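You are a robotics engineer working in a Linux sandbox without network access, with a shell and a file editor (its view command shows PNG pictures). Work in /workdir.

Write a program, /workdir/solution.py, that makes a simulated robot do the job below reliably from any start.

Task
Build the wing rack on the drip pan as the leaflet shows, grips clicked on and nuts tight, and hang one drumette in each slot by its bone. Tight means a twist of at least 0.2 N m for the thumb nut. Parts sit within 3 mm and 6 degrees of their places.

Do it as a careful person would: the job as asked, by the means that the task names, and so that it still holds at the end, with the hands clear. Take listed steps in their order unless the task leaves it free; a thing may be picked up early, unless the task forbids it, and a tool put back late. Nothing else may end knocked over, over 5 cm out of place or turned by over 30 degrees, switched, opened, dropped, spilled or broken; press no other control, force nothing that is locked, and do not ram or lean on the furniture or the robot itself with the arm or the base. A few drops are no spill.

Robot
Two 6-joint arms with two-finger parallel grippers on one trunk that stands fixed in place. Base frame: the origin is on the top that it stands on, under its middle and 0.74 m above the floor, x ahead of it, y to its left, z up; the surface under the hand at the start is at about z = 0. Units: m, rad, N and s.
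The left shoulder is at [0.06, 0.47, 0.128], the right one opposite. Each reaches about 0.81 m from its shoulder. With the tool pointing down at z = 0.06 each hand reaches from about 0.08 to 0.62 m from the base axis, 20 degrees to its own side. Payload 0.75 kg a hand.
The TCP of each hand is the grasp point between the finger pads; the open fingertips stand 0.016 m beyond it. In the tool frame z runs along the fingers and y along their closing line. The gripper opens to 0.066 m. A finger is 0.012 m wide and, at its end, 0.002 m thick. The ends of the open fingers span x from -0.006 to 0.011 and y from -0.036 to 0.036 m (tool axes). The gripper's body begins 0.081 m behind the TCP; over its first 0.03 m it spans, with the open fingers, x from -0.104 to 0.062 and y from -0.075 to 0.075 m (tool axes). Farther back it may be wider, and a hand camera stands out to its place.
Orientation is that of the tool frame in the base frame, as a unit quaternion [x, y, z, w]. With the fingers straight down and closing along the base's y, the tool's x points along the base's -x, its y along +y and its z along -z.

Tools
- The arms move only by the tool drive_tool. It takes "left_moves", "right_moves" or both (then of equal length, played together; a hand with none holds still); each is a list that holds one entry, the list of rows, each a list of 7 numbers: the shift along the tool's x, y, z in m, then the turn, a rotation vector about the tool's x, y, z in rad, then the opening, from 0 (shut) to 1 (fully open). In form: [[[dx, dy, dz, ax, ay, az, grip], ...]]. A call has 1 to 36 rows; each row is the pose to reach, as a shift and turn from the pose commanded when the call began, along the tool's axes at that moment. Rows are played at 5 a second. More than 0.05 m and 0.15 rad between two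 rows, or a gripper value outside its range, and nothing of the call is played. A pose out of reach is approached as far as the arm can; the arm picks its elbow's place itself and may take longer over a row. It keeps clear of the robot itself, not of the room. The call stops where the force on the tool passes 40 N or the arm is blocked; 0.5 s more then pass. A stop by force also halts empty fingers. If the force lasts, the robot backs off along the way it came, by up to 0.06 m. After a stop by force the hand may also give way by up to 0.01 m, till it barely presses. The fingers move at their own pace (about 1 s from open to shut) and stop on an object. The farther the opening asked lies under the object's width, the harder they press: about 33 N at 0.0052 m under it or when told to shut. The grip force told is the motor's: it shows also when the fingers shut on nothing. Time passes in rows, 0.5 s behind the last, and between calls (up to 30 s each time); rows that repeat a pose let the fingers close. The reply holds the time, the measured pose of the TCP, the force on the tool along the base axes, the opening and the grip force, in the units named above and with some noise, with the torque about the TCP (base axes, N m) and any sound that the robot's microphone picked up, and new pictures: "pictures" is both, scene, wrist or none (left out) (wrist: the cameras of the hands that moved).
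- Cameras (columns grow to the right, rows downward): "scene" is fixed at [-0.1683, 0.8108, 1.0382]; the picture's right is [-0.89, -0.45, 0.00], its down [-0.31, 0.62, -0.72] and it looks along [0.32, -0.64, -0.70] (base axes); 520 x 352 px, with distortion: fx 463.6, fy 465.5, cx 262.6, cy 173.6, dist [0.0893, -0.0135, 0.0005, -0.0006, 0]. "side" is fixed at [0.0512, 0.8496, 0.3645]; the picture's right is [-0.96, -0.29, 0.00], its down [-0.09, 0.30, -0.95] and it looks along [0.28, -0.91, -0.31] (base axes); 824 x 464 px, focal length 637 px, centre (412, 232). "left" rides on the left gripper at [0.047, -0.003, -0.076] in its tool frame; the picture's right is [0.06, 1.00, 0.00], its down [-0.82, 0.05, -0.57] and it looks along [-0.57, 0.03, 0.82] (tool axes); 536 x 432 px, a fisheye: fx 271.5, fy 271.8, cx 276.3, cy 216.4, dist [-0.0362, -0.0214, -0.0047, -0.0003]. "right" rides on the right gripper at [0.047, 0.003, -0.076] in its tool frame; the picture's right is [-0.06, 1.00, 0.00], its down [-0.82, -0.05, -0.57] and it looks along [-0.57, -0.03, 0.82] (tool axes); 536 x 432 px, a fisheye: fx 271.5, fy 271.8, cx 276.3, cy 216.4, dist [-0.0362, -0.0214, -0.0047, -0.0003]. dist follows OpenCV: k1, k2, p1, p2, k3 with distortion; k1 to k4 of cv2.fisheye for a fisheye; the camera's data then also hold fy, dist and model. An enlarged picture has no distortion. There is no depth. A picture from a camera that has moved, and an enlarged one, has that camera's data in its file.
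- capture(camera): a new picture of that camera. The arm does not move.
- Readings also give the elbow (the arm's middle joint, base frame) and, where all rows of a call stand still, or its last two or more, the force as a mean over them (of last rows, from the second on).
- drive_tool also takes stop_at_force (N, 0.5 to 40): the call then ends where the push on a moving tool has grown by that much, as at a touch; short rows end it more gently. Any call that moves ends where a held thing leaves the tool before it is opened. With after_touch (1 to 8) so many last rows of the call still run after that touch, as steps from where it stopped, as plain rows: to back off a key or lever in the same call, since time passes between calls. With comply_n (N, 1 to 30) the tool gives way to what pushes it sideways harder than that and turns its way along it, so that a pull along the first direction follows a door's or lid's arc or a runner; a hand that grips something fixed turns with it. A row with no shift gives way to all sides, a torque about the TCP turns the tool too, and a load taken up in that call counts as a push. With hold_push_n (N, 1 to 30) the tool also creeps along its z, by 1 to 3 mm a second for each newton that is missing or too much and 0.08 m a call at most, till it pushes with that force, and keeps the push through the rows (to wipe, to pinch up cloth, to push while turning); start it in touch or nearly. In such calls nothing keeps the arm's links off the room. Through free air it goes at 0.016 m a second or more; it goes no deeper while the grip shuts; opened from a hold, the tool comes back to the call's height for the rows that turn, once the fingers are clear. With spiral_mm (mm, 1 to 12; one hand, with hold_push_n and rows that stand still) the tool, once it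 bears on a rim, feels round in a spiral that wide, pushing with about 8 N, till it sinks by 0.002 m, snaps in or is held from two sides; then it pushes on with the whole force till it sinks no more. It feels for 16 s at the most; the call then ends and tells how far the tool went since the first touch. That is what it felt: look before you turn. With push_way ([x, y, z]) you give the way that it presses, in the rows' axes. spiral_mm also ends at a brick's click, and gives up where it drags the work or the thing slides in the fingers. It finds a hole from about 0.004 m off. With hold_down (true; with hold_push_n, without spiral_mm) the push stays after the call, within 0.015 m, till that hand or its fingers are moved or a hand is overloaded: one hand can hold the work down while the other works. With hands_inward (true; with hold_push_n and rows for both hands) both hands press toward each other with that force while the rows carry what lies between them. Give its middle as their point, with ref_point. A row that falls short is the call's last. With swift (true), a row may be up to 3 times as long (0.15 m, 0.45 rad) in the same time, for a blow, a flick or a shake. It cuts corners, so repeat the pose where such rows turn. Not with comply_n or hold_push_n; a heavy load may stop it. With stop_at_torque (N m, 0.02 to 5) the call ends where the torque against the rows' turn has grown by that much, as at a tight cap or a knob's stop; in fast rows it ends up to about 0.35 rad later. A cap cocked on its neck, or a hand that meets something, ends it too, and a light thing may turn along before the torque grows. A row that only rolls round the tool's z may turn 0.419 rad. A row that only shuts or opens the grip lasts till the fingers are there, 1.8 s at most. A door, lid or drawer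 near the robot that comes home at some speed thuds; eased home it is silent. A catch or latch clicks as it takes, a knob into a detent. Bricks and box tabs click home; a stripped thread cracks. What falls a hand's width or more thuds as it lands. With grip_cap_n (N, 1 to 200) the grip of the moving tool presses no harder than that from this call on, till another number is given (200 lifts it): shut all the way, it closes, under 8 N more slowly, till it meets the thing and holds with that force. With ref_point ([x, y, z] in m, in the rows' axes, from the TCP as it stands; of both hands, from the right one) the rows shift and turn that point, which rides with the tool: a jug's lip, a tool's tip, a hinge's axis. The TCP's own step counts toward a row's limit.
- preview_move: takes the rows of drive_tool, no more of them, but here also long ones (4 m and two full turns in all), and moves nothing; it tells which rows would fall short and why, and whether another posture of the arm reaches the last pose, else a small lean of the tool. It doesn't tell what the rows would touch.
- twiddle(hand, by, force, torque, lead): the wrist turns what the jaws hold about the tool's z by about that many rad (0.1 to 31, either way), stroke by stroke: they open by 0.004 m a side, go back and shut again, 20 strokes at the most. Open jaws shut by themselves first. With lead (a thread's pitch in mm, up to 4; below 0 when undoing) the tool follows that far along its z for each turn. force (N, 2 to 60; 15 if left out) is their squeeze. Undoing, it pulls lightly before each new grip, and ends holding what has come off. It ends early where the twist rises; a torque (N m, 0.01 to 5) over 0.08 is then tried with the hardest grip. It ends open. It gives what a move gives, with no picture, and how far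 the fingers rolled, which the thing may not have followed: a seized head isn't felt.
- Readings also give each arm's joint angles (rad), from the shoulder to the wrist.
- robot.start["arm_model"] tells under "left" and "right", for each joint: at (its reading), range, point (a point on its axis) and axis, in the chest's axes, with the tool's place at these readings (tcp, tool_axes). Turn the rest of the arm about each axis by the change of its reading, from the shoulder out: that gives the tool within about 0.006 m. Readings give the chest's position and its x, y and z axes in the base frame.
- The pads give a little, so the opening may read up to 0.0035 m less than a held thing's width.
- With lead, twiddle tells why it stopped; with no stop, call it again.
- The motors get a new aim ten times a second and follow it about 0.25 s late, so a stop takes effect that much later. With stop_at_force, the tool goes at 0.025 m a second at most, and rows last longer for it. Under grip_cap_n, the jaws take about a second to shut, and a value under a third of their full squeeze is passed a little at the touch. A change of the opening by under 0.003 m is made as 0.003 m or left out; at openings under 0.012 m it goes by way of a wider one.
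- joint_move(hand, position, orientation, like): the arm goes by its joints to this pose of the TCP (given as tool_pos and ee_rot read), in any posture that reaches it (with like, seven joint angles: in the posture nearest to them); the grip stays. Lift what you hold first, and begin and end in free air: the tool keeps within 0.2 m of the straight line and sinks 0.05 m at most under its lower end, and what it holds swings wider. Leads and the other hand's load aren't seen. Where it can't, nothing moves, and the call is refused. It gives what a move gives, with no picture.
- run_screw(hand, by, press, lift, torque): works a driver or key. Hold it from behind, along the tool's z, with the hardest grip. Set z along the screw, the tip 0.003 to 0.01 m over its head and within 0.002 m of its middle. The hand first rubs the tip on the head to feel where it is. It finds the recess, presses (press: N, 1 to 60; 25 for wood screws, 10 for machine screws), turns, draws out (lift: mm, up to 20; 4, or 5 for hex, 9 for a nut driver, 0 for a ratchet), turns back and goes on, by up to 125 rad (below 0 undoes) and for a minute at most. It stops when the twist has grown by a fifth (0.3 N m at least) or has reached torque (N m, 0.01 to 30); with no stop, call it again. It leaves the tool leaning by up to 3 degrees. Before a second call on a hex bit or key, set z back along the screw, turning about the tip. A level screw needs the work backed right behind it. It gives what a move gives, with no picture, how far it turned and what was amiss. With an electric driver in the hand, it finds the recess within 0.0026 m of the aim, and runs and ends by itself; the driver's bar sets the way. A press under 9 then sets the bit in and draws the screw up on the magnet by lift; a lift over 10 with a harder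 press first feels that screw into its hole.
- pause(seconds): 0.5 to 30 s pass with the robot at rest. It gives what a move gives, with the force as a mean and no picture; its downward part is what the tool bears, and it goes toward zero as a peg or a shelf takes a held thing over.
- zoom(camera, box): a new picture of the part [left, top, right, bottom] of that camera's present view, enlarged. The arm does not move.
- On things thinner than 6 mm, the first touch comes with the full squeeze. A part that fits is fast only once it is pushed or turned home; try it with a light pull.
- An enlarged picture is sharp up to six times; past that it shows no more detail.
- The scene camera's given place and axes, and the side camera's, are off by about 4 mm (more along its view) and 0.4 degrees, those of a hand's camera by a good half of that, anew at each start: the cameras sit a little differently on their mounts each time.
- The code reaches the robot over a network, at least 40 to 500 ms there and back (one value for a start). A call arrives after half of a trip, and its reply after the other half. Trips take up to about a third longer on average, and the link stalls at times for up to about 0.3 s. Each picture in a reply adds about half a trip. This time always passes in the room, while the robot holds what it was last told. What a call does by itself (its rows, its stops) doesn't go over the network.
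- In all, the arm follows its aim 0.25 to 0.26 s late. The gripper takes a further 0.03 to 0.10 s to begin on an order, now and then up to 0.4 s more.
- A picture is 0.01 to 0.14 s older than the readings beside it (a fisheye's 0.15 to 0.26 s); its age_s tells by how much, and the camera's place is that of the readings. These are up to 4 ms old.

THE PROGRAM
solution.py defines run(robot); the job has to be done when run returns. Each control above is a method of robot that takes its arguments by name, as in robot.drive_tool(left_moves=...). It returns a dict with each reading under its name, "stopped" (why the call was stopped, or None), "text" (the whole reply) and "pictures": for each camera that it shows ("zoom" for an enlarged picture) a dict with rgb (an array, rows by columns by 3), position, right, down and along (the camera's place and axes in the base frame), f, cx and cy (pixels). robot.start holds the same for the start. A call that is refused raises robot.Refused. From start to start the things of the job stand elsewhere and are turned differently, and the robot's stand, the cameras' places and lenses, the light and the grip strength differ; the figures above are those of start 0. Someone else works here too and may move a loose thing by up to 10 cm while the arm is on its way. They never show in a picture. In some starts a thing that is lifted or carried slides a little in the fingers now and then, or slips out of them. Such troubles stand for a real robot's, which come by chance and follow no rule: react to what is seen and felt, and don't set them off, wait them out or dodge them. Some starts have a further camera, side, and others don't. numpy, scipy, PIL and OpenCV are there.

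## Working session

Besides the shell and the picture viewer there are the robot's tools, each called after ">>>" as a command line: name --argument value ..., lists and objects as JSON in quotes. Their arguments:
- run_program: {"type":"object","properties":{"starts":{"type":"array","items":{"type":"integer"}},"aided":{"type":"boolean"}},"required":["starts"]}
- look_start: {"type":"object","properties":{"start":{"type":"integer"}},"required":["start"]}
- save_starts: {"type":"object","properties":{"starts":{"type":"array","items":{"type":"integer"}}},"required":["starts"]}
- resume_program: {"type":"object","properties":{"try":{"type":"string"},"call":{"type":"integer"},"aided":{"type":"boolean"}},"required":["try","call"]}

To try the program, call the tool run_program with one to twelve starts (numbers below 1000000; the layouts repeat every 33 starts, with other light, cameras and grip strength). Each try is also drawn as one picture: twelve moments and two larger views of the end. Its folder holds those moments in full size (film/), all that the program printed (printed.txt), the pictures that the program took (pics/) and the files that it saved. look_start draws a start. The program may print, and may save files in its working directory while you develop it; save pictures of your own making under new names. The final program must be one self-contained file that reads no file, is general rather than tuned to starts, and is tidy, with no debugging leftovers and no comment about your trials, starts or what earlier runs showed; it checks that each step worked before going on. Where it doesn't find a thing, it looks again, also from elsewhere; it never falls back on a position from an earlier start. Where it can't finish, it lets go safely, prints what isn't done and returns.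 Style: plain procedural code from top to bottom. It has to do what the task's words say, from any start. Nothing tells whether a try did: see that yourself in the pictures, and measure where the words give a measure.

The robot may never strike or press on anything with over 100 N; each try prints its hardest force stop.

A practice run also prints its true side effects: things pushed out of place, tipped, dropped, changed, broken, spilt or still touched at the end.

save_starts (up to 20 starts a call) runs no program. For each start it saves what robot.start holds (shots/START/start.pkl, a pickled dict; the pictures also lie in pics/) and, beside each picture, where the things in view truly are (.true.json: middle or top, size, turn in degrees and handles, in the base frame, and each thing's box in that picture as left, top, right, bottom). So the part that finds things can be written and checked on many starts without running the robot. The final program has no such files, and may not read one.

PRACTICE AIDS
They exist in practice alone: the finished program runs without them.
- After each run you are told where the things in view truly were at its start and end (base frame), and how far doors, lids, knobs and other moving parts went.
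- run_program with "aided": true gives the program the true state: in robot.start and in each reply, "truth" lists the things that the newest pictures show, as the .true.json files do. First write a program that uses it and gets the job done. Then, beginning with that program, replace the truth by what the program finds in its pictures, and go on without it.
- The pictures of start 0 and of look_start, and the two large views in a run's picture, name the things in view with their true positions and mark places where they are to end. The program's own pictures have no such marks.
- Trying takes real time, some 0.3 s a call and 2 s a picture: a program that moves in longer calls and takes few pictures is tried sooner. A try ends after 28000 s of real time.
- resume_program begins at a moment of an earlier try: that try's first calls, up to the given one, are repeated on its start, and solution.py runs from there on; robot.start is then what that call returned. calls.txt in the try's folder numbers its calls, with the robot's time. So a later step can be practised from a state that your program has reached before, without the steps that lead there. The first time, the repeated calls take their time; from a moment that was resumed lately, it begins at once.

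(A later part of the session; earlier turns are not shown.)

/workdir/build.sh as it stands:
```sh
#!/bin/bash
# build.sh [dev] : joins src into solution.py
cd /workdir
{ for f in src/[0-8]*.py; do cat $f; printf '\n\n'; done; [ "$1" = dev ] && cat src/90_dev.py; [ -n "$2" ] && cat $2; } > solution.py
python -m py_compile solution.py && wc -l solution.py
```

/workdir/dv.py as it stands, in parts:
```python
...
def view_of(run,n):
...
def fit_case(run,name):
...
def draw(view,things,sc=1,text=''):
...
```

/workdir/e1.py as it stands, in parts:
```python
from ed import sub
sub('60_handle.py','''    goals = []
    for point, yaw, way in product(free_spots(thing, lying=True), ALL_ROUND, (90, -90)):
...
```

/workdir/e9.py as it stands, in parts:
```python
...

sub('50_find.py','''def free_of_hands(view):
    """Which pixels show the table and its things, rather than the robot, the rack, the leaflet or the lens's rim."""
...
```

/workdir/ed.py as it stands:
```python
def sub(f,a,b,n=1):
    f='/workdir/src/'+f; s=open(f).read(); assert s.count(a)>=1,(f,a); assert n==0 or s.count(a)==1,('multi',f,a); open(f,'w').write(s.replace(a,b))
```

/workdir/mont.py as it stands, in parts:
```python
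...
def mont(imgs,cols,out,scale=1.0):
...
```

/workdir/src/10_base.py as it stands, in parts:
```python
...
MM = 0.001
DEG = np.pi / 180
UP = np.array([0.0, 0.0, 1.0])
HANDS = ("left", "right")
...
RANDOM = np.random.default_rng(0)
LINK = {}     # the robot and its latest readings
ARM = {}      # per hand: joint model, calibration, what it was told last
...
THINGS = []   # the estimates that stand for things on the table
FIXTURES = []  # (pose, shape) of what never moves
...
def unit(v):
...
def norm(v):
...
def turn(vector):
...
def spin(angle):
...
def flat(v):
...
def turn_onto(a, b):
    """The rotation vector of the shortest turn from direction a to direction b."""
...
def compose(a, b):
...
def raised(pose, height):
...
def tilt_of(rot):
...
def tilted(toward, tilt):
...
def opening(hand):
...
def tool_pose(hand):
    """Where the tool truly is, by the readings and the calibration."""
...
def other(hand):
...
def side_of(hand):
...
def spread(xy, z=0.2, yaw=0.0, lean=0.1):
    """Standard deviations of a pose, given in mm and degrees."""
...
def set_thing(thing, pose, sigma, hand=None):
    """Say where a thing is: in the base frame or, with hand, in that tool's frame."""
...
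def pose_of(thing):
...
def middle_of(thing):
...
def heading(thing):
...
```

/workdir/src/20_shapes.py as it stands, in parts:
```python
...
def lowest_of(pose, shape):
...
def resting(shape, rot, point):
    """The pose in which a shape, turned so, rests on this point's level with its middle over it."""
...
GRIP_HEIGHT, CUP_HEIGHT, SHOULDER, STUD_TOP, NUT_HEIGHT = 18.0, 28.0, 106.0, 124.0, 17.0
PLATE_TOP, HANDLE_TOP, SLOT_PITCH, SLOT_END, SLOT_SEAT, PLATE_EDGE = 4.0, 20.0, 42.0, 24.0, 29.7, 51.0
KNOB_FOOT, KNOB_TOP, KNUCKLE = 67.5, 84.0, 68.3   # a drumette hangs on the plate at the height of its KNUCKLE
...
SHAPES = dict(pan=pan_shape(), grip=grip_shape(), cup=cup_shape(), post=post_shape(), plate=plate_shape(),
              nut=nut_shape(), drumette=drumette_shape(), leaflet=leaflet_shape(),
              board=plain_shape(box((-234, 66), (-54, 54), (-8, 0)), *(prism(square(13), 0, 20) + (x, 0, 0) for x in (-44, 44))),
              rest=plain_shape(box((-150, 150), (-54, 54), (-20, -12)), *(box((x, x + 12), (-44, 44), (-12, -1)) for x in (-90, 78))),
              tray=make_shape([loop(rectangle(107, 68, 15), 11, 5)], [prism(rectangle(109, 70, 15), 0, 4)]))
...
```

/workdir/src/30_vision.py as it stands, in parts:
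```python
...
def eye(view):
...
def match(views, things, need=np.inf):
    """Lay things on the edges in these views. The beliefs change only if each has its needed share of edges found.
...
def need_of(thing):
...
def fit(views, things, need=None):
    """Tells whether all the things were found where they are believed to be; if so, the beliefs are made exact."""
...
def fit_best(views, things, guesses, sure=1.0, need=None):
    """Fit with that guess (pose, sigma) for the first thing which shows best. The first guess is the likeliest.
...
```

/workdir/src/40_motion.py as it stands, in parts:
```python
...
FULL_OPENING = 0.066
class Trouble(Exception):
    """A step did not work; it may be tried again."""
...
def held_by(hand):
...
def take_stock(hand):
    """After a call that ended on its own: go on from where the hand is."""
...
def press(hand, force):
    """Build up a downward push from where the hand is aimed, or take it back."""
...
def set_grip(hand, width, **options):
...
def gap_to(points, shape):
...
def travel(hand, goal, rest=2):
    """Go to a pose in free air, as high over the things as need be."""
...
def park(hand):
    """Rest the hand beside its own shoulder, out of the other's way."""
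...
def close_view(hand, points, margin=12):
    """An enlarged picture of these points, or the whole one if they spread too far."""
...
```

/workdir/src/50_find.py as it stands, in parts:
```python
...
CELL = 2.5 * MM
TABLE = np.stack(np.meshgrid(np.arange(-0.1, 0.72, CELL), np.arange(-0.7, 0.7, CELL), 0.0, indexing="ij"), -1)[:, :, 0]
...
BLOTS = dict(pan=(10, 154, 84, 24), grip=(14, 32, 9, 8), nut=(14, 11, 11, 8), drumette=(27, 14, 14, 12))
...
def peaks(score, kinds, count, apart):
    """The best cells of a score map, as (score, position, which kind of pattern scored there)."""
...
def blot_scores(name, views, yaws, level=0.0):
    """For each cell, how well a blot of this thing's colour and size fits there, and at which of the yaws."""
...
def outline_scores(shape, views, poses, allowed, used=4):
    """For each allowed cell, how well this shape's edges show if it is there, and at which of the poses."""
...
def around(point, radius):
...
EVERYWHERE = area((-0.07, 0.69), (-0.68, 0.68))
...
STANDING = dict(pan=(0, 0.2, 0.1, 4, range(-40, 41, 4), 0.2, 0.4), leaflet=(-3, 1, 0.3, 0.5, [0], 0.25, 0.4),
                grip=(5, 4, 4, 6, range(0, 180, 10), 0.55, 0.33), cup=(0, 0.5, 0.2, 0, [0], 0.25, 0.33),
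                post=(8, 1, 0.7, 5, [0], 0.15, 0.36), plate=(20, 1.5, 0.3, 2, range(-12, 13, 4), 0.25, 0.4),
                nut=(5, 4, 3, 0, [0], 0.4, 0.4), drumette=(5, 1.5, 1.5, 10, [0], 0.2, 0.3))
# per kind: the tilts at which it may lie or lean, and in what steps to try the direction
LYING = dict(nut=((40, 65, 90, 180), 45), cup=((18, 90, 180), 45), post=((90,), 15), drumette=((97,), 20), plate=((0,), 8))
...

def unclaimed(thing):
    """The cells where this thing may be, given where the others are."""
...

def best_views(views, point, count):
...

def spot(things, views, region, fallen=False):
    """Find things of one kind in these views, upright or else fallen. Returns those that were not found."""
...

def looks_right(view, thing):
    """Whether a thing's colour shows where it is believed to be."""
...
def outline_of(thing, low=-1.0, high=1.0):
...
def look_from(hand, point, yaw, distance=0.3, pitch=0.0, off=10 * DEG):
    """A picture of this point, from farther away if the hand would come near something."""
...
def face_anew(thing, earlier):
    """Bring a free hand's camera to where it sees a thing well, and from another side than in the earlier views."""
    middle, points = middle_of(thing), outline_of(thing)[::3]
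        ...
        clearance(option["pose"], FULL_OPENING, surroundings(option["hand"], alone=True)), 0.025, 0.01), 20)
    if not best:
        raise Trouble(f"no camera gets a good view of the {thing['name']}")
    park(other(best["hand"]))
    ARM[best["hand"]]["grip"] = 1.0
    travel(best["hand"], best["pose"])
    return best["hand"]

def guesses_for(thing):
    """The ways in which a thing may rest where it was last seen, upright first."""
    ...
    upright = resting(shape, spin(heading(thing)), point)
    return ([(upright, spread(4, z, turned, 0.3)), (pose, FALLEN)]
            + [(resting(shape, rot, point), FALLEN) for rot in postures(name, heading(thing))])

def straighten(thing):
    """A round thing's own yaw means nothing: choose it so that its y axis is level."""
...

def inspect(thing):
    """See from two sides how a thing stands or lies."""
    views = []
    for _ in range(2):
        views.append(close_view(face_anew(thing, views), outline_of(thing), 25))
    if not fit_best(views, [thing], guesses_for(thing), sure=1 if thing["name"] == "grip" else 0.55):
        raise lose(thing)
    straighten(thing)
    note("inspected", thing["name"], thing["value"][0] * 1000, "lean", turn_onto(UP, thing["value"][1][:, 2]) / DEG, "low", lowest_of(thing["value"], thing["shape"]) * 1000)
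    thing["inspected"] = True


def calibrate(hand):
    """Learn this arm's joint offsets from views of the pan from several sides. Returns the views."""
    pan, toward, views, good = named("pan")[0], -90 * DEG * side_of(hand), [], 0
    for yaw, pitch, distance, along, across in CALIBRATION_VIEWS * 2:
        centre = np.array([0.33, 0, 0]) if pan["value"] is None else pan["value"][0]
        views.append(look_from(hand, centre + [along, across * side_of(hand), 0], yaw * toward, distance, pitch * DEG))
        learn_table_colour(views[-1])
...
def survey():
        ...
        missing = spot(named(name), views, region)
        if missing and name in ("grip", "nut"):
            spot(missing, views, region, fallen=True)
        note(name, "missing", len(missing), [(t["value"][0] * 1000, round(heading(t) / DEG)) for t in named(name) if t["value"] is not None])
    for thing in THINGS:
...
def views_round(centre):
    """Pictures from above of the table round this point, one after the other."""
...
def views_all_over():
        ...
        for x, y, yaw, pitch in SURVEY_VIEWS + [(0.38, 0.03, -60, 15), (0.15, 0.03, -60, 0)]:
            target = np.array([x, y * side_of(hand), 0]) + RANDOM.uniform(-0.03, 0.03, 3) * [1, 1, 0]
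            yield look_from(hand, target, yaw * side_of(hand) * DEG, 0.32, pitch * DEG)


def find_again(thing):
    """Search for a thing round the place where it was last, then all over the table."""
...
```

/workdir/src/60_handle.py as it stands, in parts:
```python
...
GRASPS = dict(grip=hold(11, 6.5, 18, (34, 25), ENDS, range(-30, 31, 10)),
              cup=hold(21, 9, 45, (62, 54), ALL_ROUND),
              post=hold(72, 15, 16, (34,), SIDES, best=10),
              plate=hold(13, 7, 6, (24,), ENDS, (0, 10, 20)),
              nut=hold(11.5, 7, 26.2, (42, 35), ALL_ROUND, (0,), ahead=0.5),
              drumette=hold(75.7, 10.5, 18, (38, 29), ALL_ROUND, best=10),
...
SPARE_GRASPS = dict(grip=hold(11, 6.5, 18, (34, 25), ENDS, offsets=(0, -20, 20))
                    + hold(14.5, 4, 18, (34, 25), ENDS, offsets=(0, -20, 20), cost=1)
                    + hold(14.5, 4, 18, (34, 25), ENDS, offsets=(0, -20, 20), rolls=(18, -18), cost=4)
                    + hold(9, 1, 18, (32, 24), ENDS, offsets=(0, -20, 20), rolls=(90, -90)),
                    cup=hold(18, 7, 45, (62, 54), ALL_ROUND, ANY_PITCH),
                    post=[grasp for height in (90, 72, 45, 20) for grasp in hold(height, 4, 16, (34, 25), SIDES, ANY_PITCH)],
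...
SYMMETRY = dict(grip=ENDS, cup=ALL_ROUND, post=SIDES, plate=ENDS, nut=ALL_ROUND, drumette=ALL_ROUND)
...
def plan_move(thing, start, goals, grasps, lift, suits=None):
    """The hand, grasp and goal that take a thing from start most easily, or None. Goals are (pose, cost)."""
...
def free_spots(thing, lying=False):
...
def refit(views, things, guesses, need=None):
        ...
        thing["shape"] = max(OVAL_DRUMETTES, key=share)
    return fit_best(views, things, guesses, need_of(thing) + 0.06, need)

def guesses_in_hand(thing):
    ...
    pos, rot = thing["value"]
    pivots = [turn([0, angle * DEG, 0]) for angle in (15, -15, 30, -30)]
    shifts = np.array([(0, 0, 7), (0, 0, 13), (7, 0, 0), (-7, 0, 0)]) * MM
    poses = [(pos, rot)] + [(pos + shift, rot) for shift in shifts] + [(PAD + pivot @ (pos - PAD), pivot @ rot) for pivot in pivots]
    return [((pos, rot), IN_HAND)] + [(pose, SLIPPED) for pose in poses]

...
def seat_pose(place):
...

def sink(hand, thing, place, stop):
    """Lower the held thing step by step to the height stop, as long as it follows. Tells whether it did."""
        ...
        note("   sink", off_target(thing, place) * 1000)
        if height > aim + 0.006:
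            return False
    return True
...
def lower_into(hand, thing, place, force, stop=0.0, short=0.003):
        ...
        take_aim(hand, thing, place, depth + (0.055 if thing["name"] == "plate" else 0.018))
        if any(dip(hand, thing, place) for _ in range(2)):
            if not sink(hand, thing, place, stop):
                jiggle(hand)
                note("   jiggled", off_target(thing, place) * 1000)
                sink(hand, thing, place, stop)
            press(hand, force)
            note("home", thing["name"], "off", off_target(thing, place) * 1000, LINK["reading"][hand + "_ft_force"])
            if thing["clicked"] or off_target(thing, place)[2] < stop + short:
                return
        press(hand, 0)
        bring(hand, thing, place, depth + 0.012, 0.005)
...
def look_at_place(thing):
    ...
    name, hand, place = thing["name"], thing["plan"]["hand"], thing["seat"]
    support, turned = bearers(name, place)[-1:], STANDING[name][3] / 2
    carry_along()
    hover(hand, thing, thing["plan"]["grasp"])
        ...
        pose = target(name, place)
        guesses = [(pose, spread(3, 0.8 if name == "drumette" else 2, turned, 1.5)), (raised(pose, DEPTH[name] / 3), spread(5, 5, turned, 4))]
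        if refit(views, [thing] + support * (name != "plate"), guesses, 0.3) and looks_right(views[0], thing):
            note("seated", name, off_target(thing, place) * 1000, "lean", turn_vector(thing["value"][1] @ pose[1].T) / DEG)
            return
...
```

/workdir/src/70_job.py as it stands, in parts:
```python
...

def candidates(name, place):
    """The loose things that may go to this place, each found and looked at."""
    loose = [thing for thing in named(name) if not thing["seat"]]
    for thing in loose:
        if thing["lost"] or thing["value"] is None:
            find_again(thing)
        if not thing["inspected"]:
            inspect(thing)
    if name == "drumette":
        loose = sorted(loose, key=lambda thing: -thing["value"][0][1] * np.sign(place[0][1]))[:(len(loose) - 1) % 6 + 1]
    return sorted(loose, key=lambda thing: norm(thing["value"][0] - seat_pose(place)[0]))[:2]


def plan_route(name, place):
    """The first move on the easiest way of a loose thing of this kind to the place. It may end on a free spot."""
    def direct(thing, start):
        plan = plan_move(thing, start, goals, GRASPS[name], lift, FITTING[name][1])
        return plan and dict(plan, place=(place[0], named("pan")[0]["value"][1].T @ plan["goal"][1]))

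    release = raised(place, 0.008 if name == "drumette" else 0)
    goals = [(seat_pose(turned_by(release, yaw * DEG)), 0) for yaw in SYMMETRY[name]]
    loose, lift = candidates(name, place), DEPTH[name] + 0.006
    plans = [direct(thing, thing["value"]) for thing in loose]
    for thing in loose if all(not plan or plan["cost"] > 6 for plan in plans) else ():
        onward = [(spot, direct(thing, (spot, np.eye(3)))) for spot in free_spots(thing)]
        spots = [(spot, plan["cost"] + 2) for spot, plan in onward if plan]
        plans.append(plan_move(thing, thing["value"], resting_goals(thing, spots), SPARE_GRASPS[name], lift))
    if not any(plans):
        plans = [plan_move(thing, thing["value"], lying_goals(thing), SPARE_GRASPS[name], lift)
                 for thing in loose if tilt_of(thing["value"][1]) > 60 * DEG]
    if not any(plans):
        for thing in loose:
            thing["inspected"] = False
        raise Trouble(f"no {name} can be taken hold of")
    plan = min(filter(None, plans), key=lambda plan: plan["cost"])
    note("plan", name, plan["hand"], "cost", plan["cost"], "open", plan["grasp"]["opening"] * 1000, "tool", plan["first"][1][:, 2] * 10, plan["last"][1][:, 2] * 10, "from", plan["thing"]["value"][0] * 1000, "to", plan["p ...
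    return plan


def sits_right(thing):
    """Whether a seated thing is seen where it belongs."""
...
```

```bash
cd /workdir && cat > e10.py <<'E'
from ed import sub
import re
f='/workdir/src/50_find.py'; s=open(f).read()
def between(a,b,new):
    global s
    i=s.index(a); j=s.index(b,i) if b else len(s); s=s[:i]+new+s[j:]
between('# per kind: the tilts at which','def unclaimed','''# per kind: the levels in mm on which it may come to rest when it has fallen
LEVELS = dict(nut=(4, RACK_TOP), post=(4, 18), plate=(4, 20, RACK_TOP + 8))
FALLEN = spread(5, 5, 10, 9)


def postures(name, yaw):
    """The orientations in which a kind may come to rest."""
    if name == "grip":
        return [spin(yaw) @ turn([roll * DEG, 0, 0]) for roll in (0, 90, -90, 30, -30, 60, -60, 180)]
    if name == "plate":
        return [spin(angle * DEG) for angle in range(0, 180, 4)]
    level, tilts, step = dict(nut=((0, 180), (40, 65, 90), 45), cup=((0, 180), (18, 90), 45),
                              post=((0,), (90,), 8), drumette=((0,), (97,), 20))[name]
    return ([tilted(0, tilt * DEG) for tilt in level]
            + [tilted(toward * DEG, tilt * DEG) for tilt in tilts for toward in range(0, 360, step)])


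''')
between('def spot(things','def looks_right','''def prospects(name, views, allowed, count, level=None):
    """The points that look most like this kind, as (score, point, guesses): upright, or lying anyhow on this level."""
    height, z, lean, turned, yaws, least_score, _ = STANDING[name]
    shape, yaws, upright = SHAPES[name], np.array(yaws) * DEG, level is None
    base = (height if upright else level) * MM * UP
    sigma = spread(25 if name == "pan" else 5, z, turned, lean) if upright else FALLEN
    if name in BLOTS:
        patterns = [[spin(yaw)] if upright else postures(name, yaw) for yaw in yaws]
        scores, best = blot_scores(name, views, yaws, 0 if upright else base[2] - 4 * MM)
    else:
        patterns = [[rot] for rot in (map(spin, yaws) if upright else postures(name, 0))]
        scores, best = outline_scores(shape, views, [resting(shape, rot, base) for rot, in patterns], allowed, 4 if upright else 1)
    return [(score, point + base, [(resting(shape, rot, point + base), sigma) for rot in patterns[number]])
            for score, point, number in peaks(np.where(allowed, scores, -1), best, count, 0.026) if score > least_score]


def tried_out(thing, views, point, guesses):
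    """The match of that guess for a thing near this point which shows best. The thing stays unknown."""
    views, results = best_views(views, point + 0.02 * UP, 3), []
    for guess in guesses:
        set_thing(thing, *guess)
        results.append(match(views, [thing])[0])
    thing["value"] = None
    return max(results, key=lambda result: (result["share"] - 0.2) * result["count"])


def spot(things, views, region):
    """Find things of one kind that stand upright in these views. Returns those that were not found."""
    name, missing = things[0]["name"], list(things)
    for thing in things:
        thing.update(value=None, hand=None, inspected=name not in ("grip", "cup", "nut"))
    places = prospects(name, views, region & unclaimed(things[0]), len(things) + 3)
    if name not in BLOTS:
        places.sort(key=lambda place: -place[0] - tried_out(things[0], views, *place[1:])["share"])
    for _, point, guesses in places:
        if missing and unclaimed(missing[0])[tuple(((point - TABLE[0, 0])[:2] / CELL).round().astype(int))]:
            if fit_best(best_views(views, point + 0.02 * UP, 3), missing[:1], guesses, need=STANDING[name][-1]):
                missing.pop(0)
            else:
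                missing[0]["value"] = None
    return missing


def has_room(thing, pose):
    """Whether a thing at this pose would be outside all other things."""
    middle = pose[0] + pose[1] @ thing["shape"]["middle"]
    others = [(pose_of(one), one["shape"]) for one in THINGS if one is not thing and one["value"] is not None]
    return middle[2] > 0 and all(gap_to(((middle - pos) @ rot)[None], shape) > 0 for (pos, rot), shape in others + FIXTURES)


def sightings(thing, views, region):
    """The poses, upright or fallen, in which these views may show a thing; the likeliest first."""
    name, found = thing["name"], []
    thing.update(value=None, hand=None, shape=SHAPES[name], inspected=False)
    for level in LEVELS.get(name, (4,)):
        allowed = region & (unclaimed(thing) if level < RACK_TOP else around(named("pan")[0]["value"][0], 0.16))
        for score, point, guesses in prospects(name, views, allowed, 3 if name in BLOTS else 8, level):
            result = tried_out(thing, views, point, guesses)
            if result["share"] > (0.2 if name in BLOTS else 0.3) and has_room(thing, result["pose"]):
                found.append((score + result["share"], result["pose"]))
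                note("sighting", name, score, result["share"], result["pose"][0] * 1000, "lean", turn_onto(UP, result["pose"][1][:, 2]) / DEG)
    return [pose for _, pose in sorted(found, key=lambda one: -one[0])]


''')
between('def inspect(thing)','def calibrate','''def inspect(thing):
    """See from two sides how a thing stands or lies. Tells whether it is there."""
    views = []
    for _ in range(2):
        hand = face_anew(thing, views)
        if not hand:
            return False
        views.append(close_view(hand, outline_of(thing), 30))
    seen = fit_best(views, [thing], guesses_for(thing), sure=1 if thing["name"] == "grip" else 0.55)
    thing["inspected"] = seen and has_room(thing, thing["value"])
    straighten(thing)
    note("inspected", thing["name"], thing["inspected"], thing["value"][0] * 1000, "lean", turn_onto(UP, thing["value"][1][:, 2]) / DEG, "low", lowest_of(thing["value"], thing["shape"]) * 1000)
    return thing["inspected"]


''')
between('def find_again',None,'''def views_under_rack():
    for hand, x in product(HANDS, (-70, 70)):
        park(other(hand))
        yield look_from(hand, seat_pose(seat(x, 0, 20))[0], -90 * DEG * side_of(hand), 0.27, 30 * DEG, 22 * DEG)


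def searches(centre):
    """Ever wider searches for what was last over this point, as (views, region)."""
    views = []
    for view in views_round(centre) if centre is not None else ():
        views.append(view)
        if len(views) % 2 == 0:
            yield views, around(centre, 0.08 + 0.03 * len(views))
    if seated("plate"):
        yield list(views_under_rack()), around(named("pan")[0]["value"][0], 0.17)
    yield list(views_all_over()), EVERYWHERE


def find_again(thing):
    """Search for a thing, and make sure of it from close by."""
    last, wrong = thing["value"], []
    for views, region in searches(last and flat(middle_of(thing))):
        for pose in sightings(thing, views, region)[:3]:
            set_thing(thing, pose, FALLEN)
            if all(norm(pose[0] - point) > 0.005 for point in wrong) and inspect(thing):
                thing["lost"] = False
                return
            wrong.append(pose[0])
    thing["value"] = last
    raise Trouble(f"a {thing['name']} is not to be seen")
''')
open(f,'w').write(s)
sub('50_find.py','''    """Bring a free hand's camera to where it sees a thing well, and from another side than in the earlier views."""''','''    """Bring a free hand's camera to see a thing well, from another side than in the earlier views. Tells which, if any."""''')
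sub('50_find.py','''    if not best:
        raise Trouble(f"no camera gets a good view of the {thing['name']}")
    park(other(best["hand"]))
    ARM[best["hand"]]["grip"] = 1.0
    travel(best["hand"], best["pose"])
    return best["hand"]''','''    if best:
        park(other(best["hand"]))
        ARM[best["hand"]]["grip"] = 1.0
        travel(best["hand"], best["pose"])
    return best and best["hand"]''')
sub('50_find.py','''        if missing and name in ("grip", "nut"):
            spot(missing, views, region, fallen=True)
''','''        for thing in missing if name in ("grip", "nut") else ():
            for pose in sightings(thing, views, region)[:1]:
                set_thing(thing, pose, FALLEN)
''')
sub('50_find.py','''        centre = np.array([0.33, 0, 0]) if pan["value"] is None else pan["value"][0]
''','''        centre = pan["value"][0] if pan["value"] else [0.33, 0, 0] + flat(RANDOM.uniform(-0.04, 0.04, 2)) * len(views[:1])
''')
sub('50_find.py','''            target = np.array([x, y * side_of(hand), 0]) + RANDOM.uniform(-0.03, 0.03, 3) * [1, 1, 0]
            yield look_from(hand, target,''','''            point = [x, y * side_of(hand), 0] + flat(RANDOM.uniform(-0.03, 0.03, 2))
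            yield look_from(hand, point,''')

sub('60_handle.py','''    pivots = [turn([0, angle * DEG, 0]) for angle in (15, -15, 30, -30)]
    shifts = np.array([(0, 0, 7), (0, 0, 13), (7, 0, 0), (-7, 0, 0)]) * MM
''','''    pivots = [turn([0, angle * DEG, 0]) for angle in (15, -15, 30, -30)]
    down = unit(-tool_pose(thing["hand"])[1][2] * [1, 0, 1])
    shifts = [slide * MM * down for slide in range(7, 44 if thing["name"] == "post" else 15, 7)] + [(7 * MM, 0, 0), (-7 * MM, 0, 0)]
''')
sub('60_handle.py','need_of(thing) + 0.06, need)','need_of(thing) + 0.12, need)')
sub('60_handle.py','''        if height > aim + 0.006:
            return False''','''        if height > aim + 0.006 or astray(thing, place):
            return False''')
sub('60_handle.py','''def sink(hand, thing''','''def astray(thing, place):
    """Whether the hand has been led so far aside that the thing cannot be in its place."""
    return norm(off_target(thing, place)[:2]) > 0.0045


def sink(hand, thing''')
sub('60_handle.py','''        if any(dip(hand, thing, place) for _ in range(2)):
            if not sink(hand, thing, place, stop):
                jiggle(hand)
                note("   jiggled", off_target(thing, place) * 1000)
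                sink(hand, thing, place, stop)
            press(hand, force)
            note("home", thing["name"], "off", off_target(thing, place) * 1000, LINK["reading"][hand + "_ft_force"])
            if thing["clicked"] or off_target(thing, place)[2] < stop + short:
                return
''','''        entered = any(dip(hand, thing, place) for _ in range(2))
        if entered and not sink(hand, thing, place, stop) and not astray(thing, place):
            jiggle(hand)
            note("   jiggled", off_target(thing, place) * 1000)
            sink(hand, thing, place, stop)
        if entered and not astray(thing, place):
            press(hand, force)
            note("home", thing["name"], "off", off_target(thing, place) * 1000, LINK["reading"][hand + "_ft_force"])
            if thing["clicked"] or off_target(thing, place)[2] < stop + short:
                return
''')
sub('60_handle.py','''    support, turned = bearers(name, place)[-1:], STANDING[name][3] / 2
''','''    support, turned, off = bearers(name, place)[-1:], STANDING[name][3] / 2, flat(thing["value"][0] - target(name, place)[0])
''')
sub('60_handle.py','''        guesses = [(pose, spread(3, 0.8 if name == "drumette" else 2, turned, 1.5)), (raised(pose, DEPTH[name] / 3), spread(5, 5, turned, 4))]
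''','''        guesses = [(pose, spread(3, 0.8 if name == "drumette" else 2, turned, 1.5)),
                   (raised(pose, DEPTH[name] / 3), spread(5, 5, turned, 4)), ((pose[0] + off, pose[1]), spread(5, 2, turned, 4))]
''')

f='/workdir/src/70_job.py'; s=open(f).read()
between('def candidates','def sits_right','''def candidates(name, place):
    """The loose things that may go to this place, each found and looked at: those on the pan, the nearest, the rest."""
    loose = [thing for thing in named(name) if not thing["seat"]]
    for thing in loose:
        if thing["lost"] or thing["value"] is None or not (thing["inspected"] or inspect(thing)):
            find_again(thing)
    if name == "drumette":
        loose = sorted(loose, key=lambda thing: -thing["value"][0][1] * np.sign(place[0][1]))[:(len(loose) - 1) % 6 + 1]
    loose.sort(key=lambda thing: norm(thing["value"][0] - seat_pose(place)[0]))
    pos, rot = named("pan")[0]["value"]
    on_pan = [bool((np.abs((middle_of(thing) - pos) @ rot)[:2] < (0.16, 0.095)).all()) for thing in loose]
    beside = [thing for thing, on in zip(loose, on_pan) if not on]
    return [thing for thing, on in zip(loose, on_pan) if on], beside[:2], beside[2:]


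def first_moves(name, loose, place):
    """For these loose things, the first moves of the ways to the place. Such a move may end on a free spot."""
    def direct(thing, start):
        plan = plan_move(thing, start, goals, GRASPS[name], lift, FITTING[name][1])
        return plan and dict(plan, place=(place[0], named("pan")[0]["value"][1].T @ plan["goal"][1]))

    release, lift = raised(place, 0.008 if name == "drumette" else 0), DEPTH[name] + 0.006
    goals = [(seat_pose(turned_by(release, yaw * DEG)), 0) for yaw in SYMMETRY[name]]
    plans = [direct(thing, thing["value"]) for thing in loose]
    for thing in loose if all(not plan or plan["cost"] > 6 for plan in plans) else ():
        onward = [(spot, direct(thing, (spot, np.eye(3)))) for spot in free_spots(thing)]
        spots = [(spot, plan["cost"] + 2) for spot, plan in onward if plan]
        plans.append(plan_move(thing, thing["value"], resting_goals(thing, spots), SPARE_GRASPS[name], lift))
    if not any(plans):
        plans = [plan_move(thing, thing["value"], lying_goals(thing), SPARE_GRASPS[name], lift)
                 for thing in loose if tilt_of(thing["value"][1]) > 60 * DEG]
    return [plan for plan in plans if plan]


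def plan_route(name, place):
    """The easiest first move that brings a thing of this kind on its way to the place."""
    groups = candidates(name, place)
    for loose in groups:
        plans = first_moves(name, loose, place)
        if plans:
            plan = min(plans, key=lambda plan: plan["cost"]); note("plan", name, plan["hand"], "cost", plan["cost"], "open", plan["grasp"]["opening"] * 1000, "tool", plan["first"][1][:, 2] * 10, plan["last"][1][:, 2] * 10, "from", plan["thing"]["value"][0] * 1000, "to", plan["place"][0] * 1000 if plan["place"] else ("spot", plan["goal"][0] * 1000))
            return min(plans, key=lambda plan: plan["cost"])
    keep_state("noplan%d" % DEV["calls"])
    for thing in sum(groups, []):
        thing["inspected"] = False
    raise Trouble(f"no {name} can be taken hold of")


''')
open(f,'w').write(s)
E
python e10.py && ./build.sh dev && cat > t85.py <<'E'
from dv import *
run='038_start176'
views,things,need=fit_case(run,'052_69')
post=things[0]; post['value']=None
FIXTURES[4]=(FIXTURES[4][0],SHAPES['rest'])
t=time.time(); P=sightings(post,[view_of(run,51),view_of(run,52)],around(np.array([0.12,-0.07,0]),0.14)); print(time.time()-t)
ims=[]
for p in P[:3]:
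    post['value']=p; ims+=[draw(view_of(run,n),[post]) for n in (51,52)]
mont(ims,4,'v/a.png',0.7)
run='038_start177'
views,things,need=fit_case(run,'101_112')
d=things[0]
FIXTURES[4]=(FIXTURES[4][0],SHAPES['rest'])
for k in (5,6): FIXTURES[k]=(FIXTURES[k][0],SHAPES['tray'])
t=time.time(); P=sightings(d,views,around(np.array([0.3,0.2,0]),0.14)); print(time.time()-t)
views,things,need=fit_case(run,'137_152')
FIXTURES[4]=(FIXTURES[4][0],SHAPES['rest'])
d=things[0]; fit(views,things); straighten(d); d.update(inspected=True,lost=False)
t=time.time(); plan_route('drumette',seat(-105,SLOT_SEAT,RACK_TOP-KNUCKLE)); print(time.time()-t)
E
python t85.py
```

```text
2506 solution.py
 211  355.9 sighting post 0.37 0.50 [116.77 -71.78  36.29] lean [107.36   5.98  -0.  ]
 211  355.9 sighting post 0.32 0.53 [ 129.97 -132.87    8.54] lean [-3.65 85.09  0.  ]
 211  355.9 sighting post 0.31 0.63 [ 120.55 -149.45   18.9 ] lean [-92.9  -2.2   0. ]
 211  355.9 sighting post 0.24 0.45 [93.13 26.57  6.12] lean [-8.43 90.32  0.  ]
 211  355.9 sighting post 0.24 0.32 [ 96.56 -44.52  12.53] lean [  7.13 -92.46   0.  ]
 211  355.9 sighting post 0.23 0.47 [100.88  31.09   9.84] lean [87.18  4.77 -0.  ]
 211  355.9 sighting post 0.36 0.48 [116.82 -64.14  32.45] lean [92.08  3.5  -0.  ]
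 211  355.9 sighting post 0.32 0.51 [ 129.96 -132.55   10.1 ] lean [-2.29 85.22  0.  ]
 211  355.9 sighting post 0.29 0.50 [ 119.19 -139.63   33.33] lean [-96.13  -2.08   0.  ]
 211  355.9 sighting post 0.27 0.64 [115.38 -43.47  47.28] lean [102.74   4.48  -0.  ]
 211  355.9 sighting post 0.24 0.30 [ 97.36 -58.7   24.29] lean [ -2.11 -91.48   0.  ]
 211  355.9 sighting post 0.23 0.39 [93.87 21.35 13.22] lean [-1.06 86.85  0.  ]
 211  355.9 sighting post 0.21 0.38 [ 233.44 -123.97   40.14] lean [  0.52 -99.55   0.  ]
17.538697242736816
 634 1277.0 sighting drumette 0.47 0.49 [294.5  222.05  25.15] lean [-47.18 -86.64   0.  ]
 634 1277.0 sighting drumette 0.30 0.27 [211.28 158.01  21.77] lean [ 12.52 105.36  -0.  ]
2.79061222076416
 748 1486.4 plan drumette left cost 8.84 open 29.00 tool [-2.91  1.78 -9.4 ] [-3.41  0.09 -9.4 ] from [293.42 221.45  29.22] to ('spot', array([492.79, 379.03,  22.36]))
3.748584508895874
```

View /workdir/v/a.png

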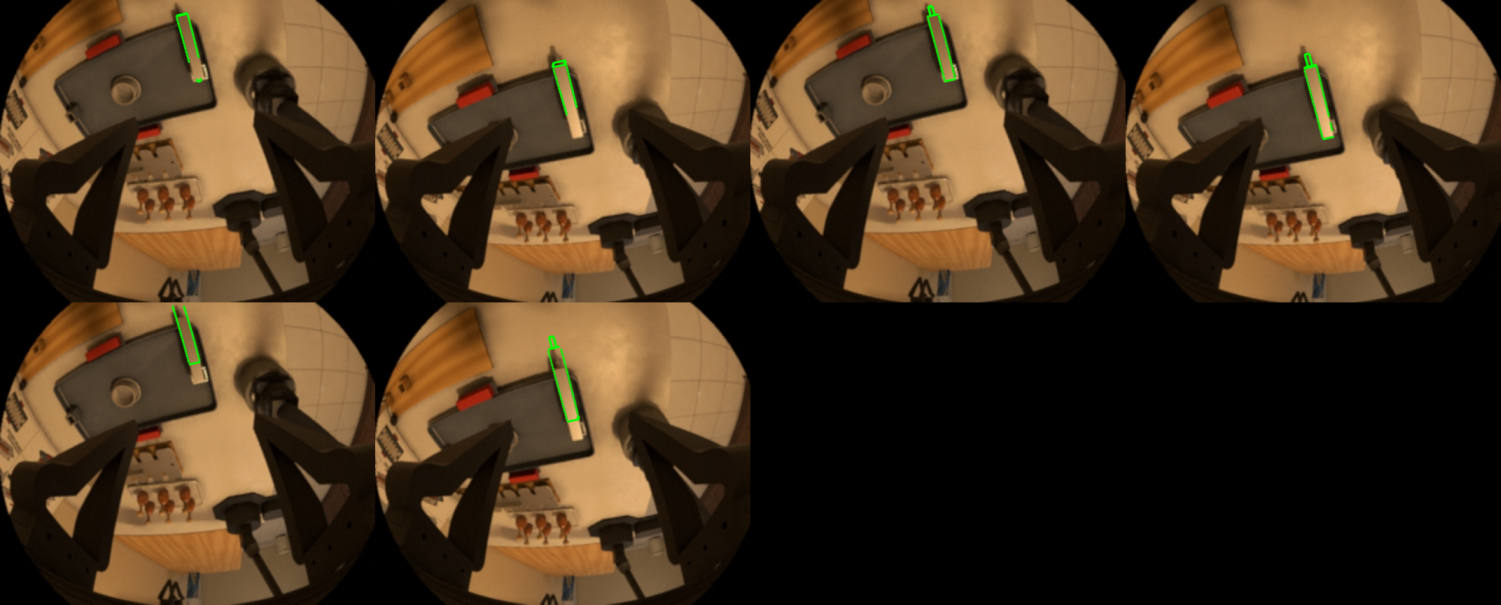

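```bash
cd /workdir && cat > e11.py <<'E'
from ed import sub
sub('50_find.py','found.append((score + result["share"], result["pose"]))','found.append((score * (result["share"] - 0.2) * result["count"], result["pose"]))')
sub('50_find.py','note("sighting", name, score, result["share"],','note("sighting", name, score, result["share"], result["count"],')
sub('50_find.py','''    return ([(upright, spread(4, z, turned, 0.3)), (pose, FALLEN)]
            + [(resting(shape, rot, point), FALLEN) for rot in postures(name, heading(thing))])''','''    if name == "post":
        flipped = compose(pose, (SHOULDER * MM * UP, tilted(0, np.pi)))
        others = [compose(one, (shift * MM * UP, np.eye(3))) for one in (pose, flipped) for shift in range(-45, 46, 15)]
    else:
        others = [resting(shape, rot, point) for rot in postures(name, heading(thing))]
    return [(upright, spread(4, z, turned, 0.3))] + [(one, FALLEN) for one in [pose] + others]''')
sub('50_find.py','sure=1 if thing["name"] == "grip" else 0.55)','sure=1 if thing["name"] in ("grip", "post") else 0.55)')
E
python e11.py; cat > x.py <<'E'
INJ = dict(left=None, rng=None, p={})
_take0, _follow0, _let_go0, _set_up0 = take, follow, let_go, set_up
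P_ASSEMBLY, P_DRUMETTE, SHARE = 0.5, 0.5, 0.6


def set_up(robot):
    _set_up0(robot)
    INJ["rng"] = np.random.default_rng(int(abs(sum(robot.start["left_tool_pos"]) * 1e4)) + int(robot.start["pictures"]["scene"]["rgb"].sum()) % 100000)
    INJ["assembly"] = INJ["rng"].random() < SHARE


def take(plan):
    _take0(plan)
    thing = plan["thing"]
    p = 0 if thing["name"] == "pan" else P_DRUMETTE if thing["name"] == "drumette" else P_ASSEMBLY * INJ["assembly"]
    INJ["left"] = None
    if "dropped" not in thing:
        thing["dropped"] = INJ["rng"].random() < p
        if thing["dropped"]:
            INJ["left"] = int(INJ["rng"].integers(3, 46))


def let_go(hand):
    INJ["left"] = None
    _let_go0(hand)


def follow(hand, poses, rest=0):
    thing = held_by(hand)
    if thing and INJ["left"] is not None:
        n, INJ["left"] = INJ["left"], INJ["left"] - len(poses)
        if INJ["left"] <= 0:
            INJ["left"] = None
            _follow0(hand, poses[:n])
            note("DROP", thing["name"], pose_of(thing)[0] * 1000, "on pan", (pose_of(thing)[0] - named("pan")[0]["value"][0]) @ named("pan")[0]["value"][1] * 1000)
            ARM[hand]["grip"] = min((opening(hand) + 0.012) / FULL_OPENING, 1)
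            _follow0(hand, (poses[n:] + poses[-1:] * 2)[:2], 1)
            try:
                set_grip(hand, 0)
            except Trouble:
                pass
            take_stock(hand)
            raise Trouble("injected drop")
    _follow0(hand, poses, rest)


def accomplish(step, *details):
    troubled = False
    for thing in THINGS:
        thing["tried"] = []
    failures = 0
    for _ in range(10):
        try:
            if troubled:
                recover()
            troubled = False
            if step(*details):
                return True
        except (Trouble, ValueError) as trouble:
            note("TROUBLE", trouble)
            troubled = True
            failures += 1 + ("not to be seen" in str(trouble)) + ("taken hold" in str(trouble))
            if failures > 5:
                break
    return False


def work_through(pending):
    for label, *step in list(pending):
        if label.startswith("last"):
            break
        if label.startswith("nut"):
            step = [install, "nut", step[1]]
        note("STEP", label)
        if not accomplish(*step):
            print("FAILED", label)
            note("FAILED", label)
            bad = [t for t in named("drumette") if not t["seat"] and (t["lost"] or t["value"] is None or tilt_of(t["value"][1]) > 0.5)]
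            if "drumette" not in label or not bad:
                break
            accomplish(stand_clear)
            THINGS[:] = [t for t in THINGS if t is not bad[0]]
            if not bad[0]["lost"] and bad[0]["value"] is not None:
                FIXTURES.append((bad[0]["value"], bad[0]["shape"]))
        JOB["done"] = label; keep_state(label.replace(" ", "_"))
    accomplish(stand_clear)
E
./build.sh dev x.py; grep -h rss runs/038*/log.txt | awk '{print $NF}' | tr '\n' ' '; rm -rf runs/0[012]*
```

```text
2596 solution.py
387 384 222 418 380 370 388 405 423 383 
```

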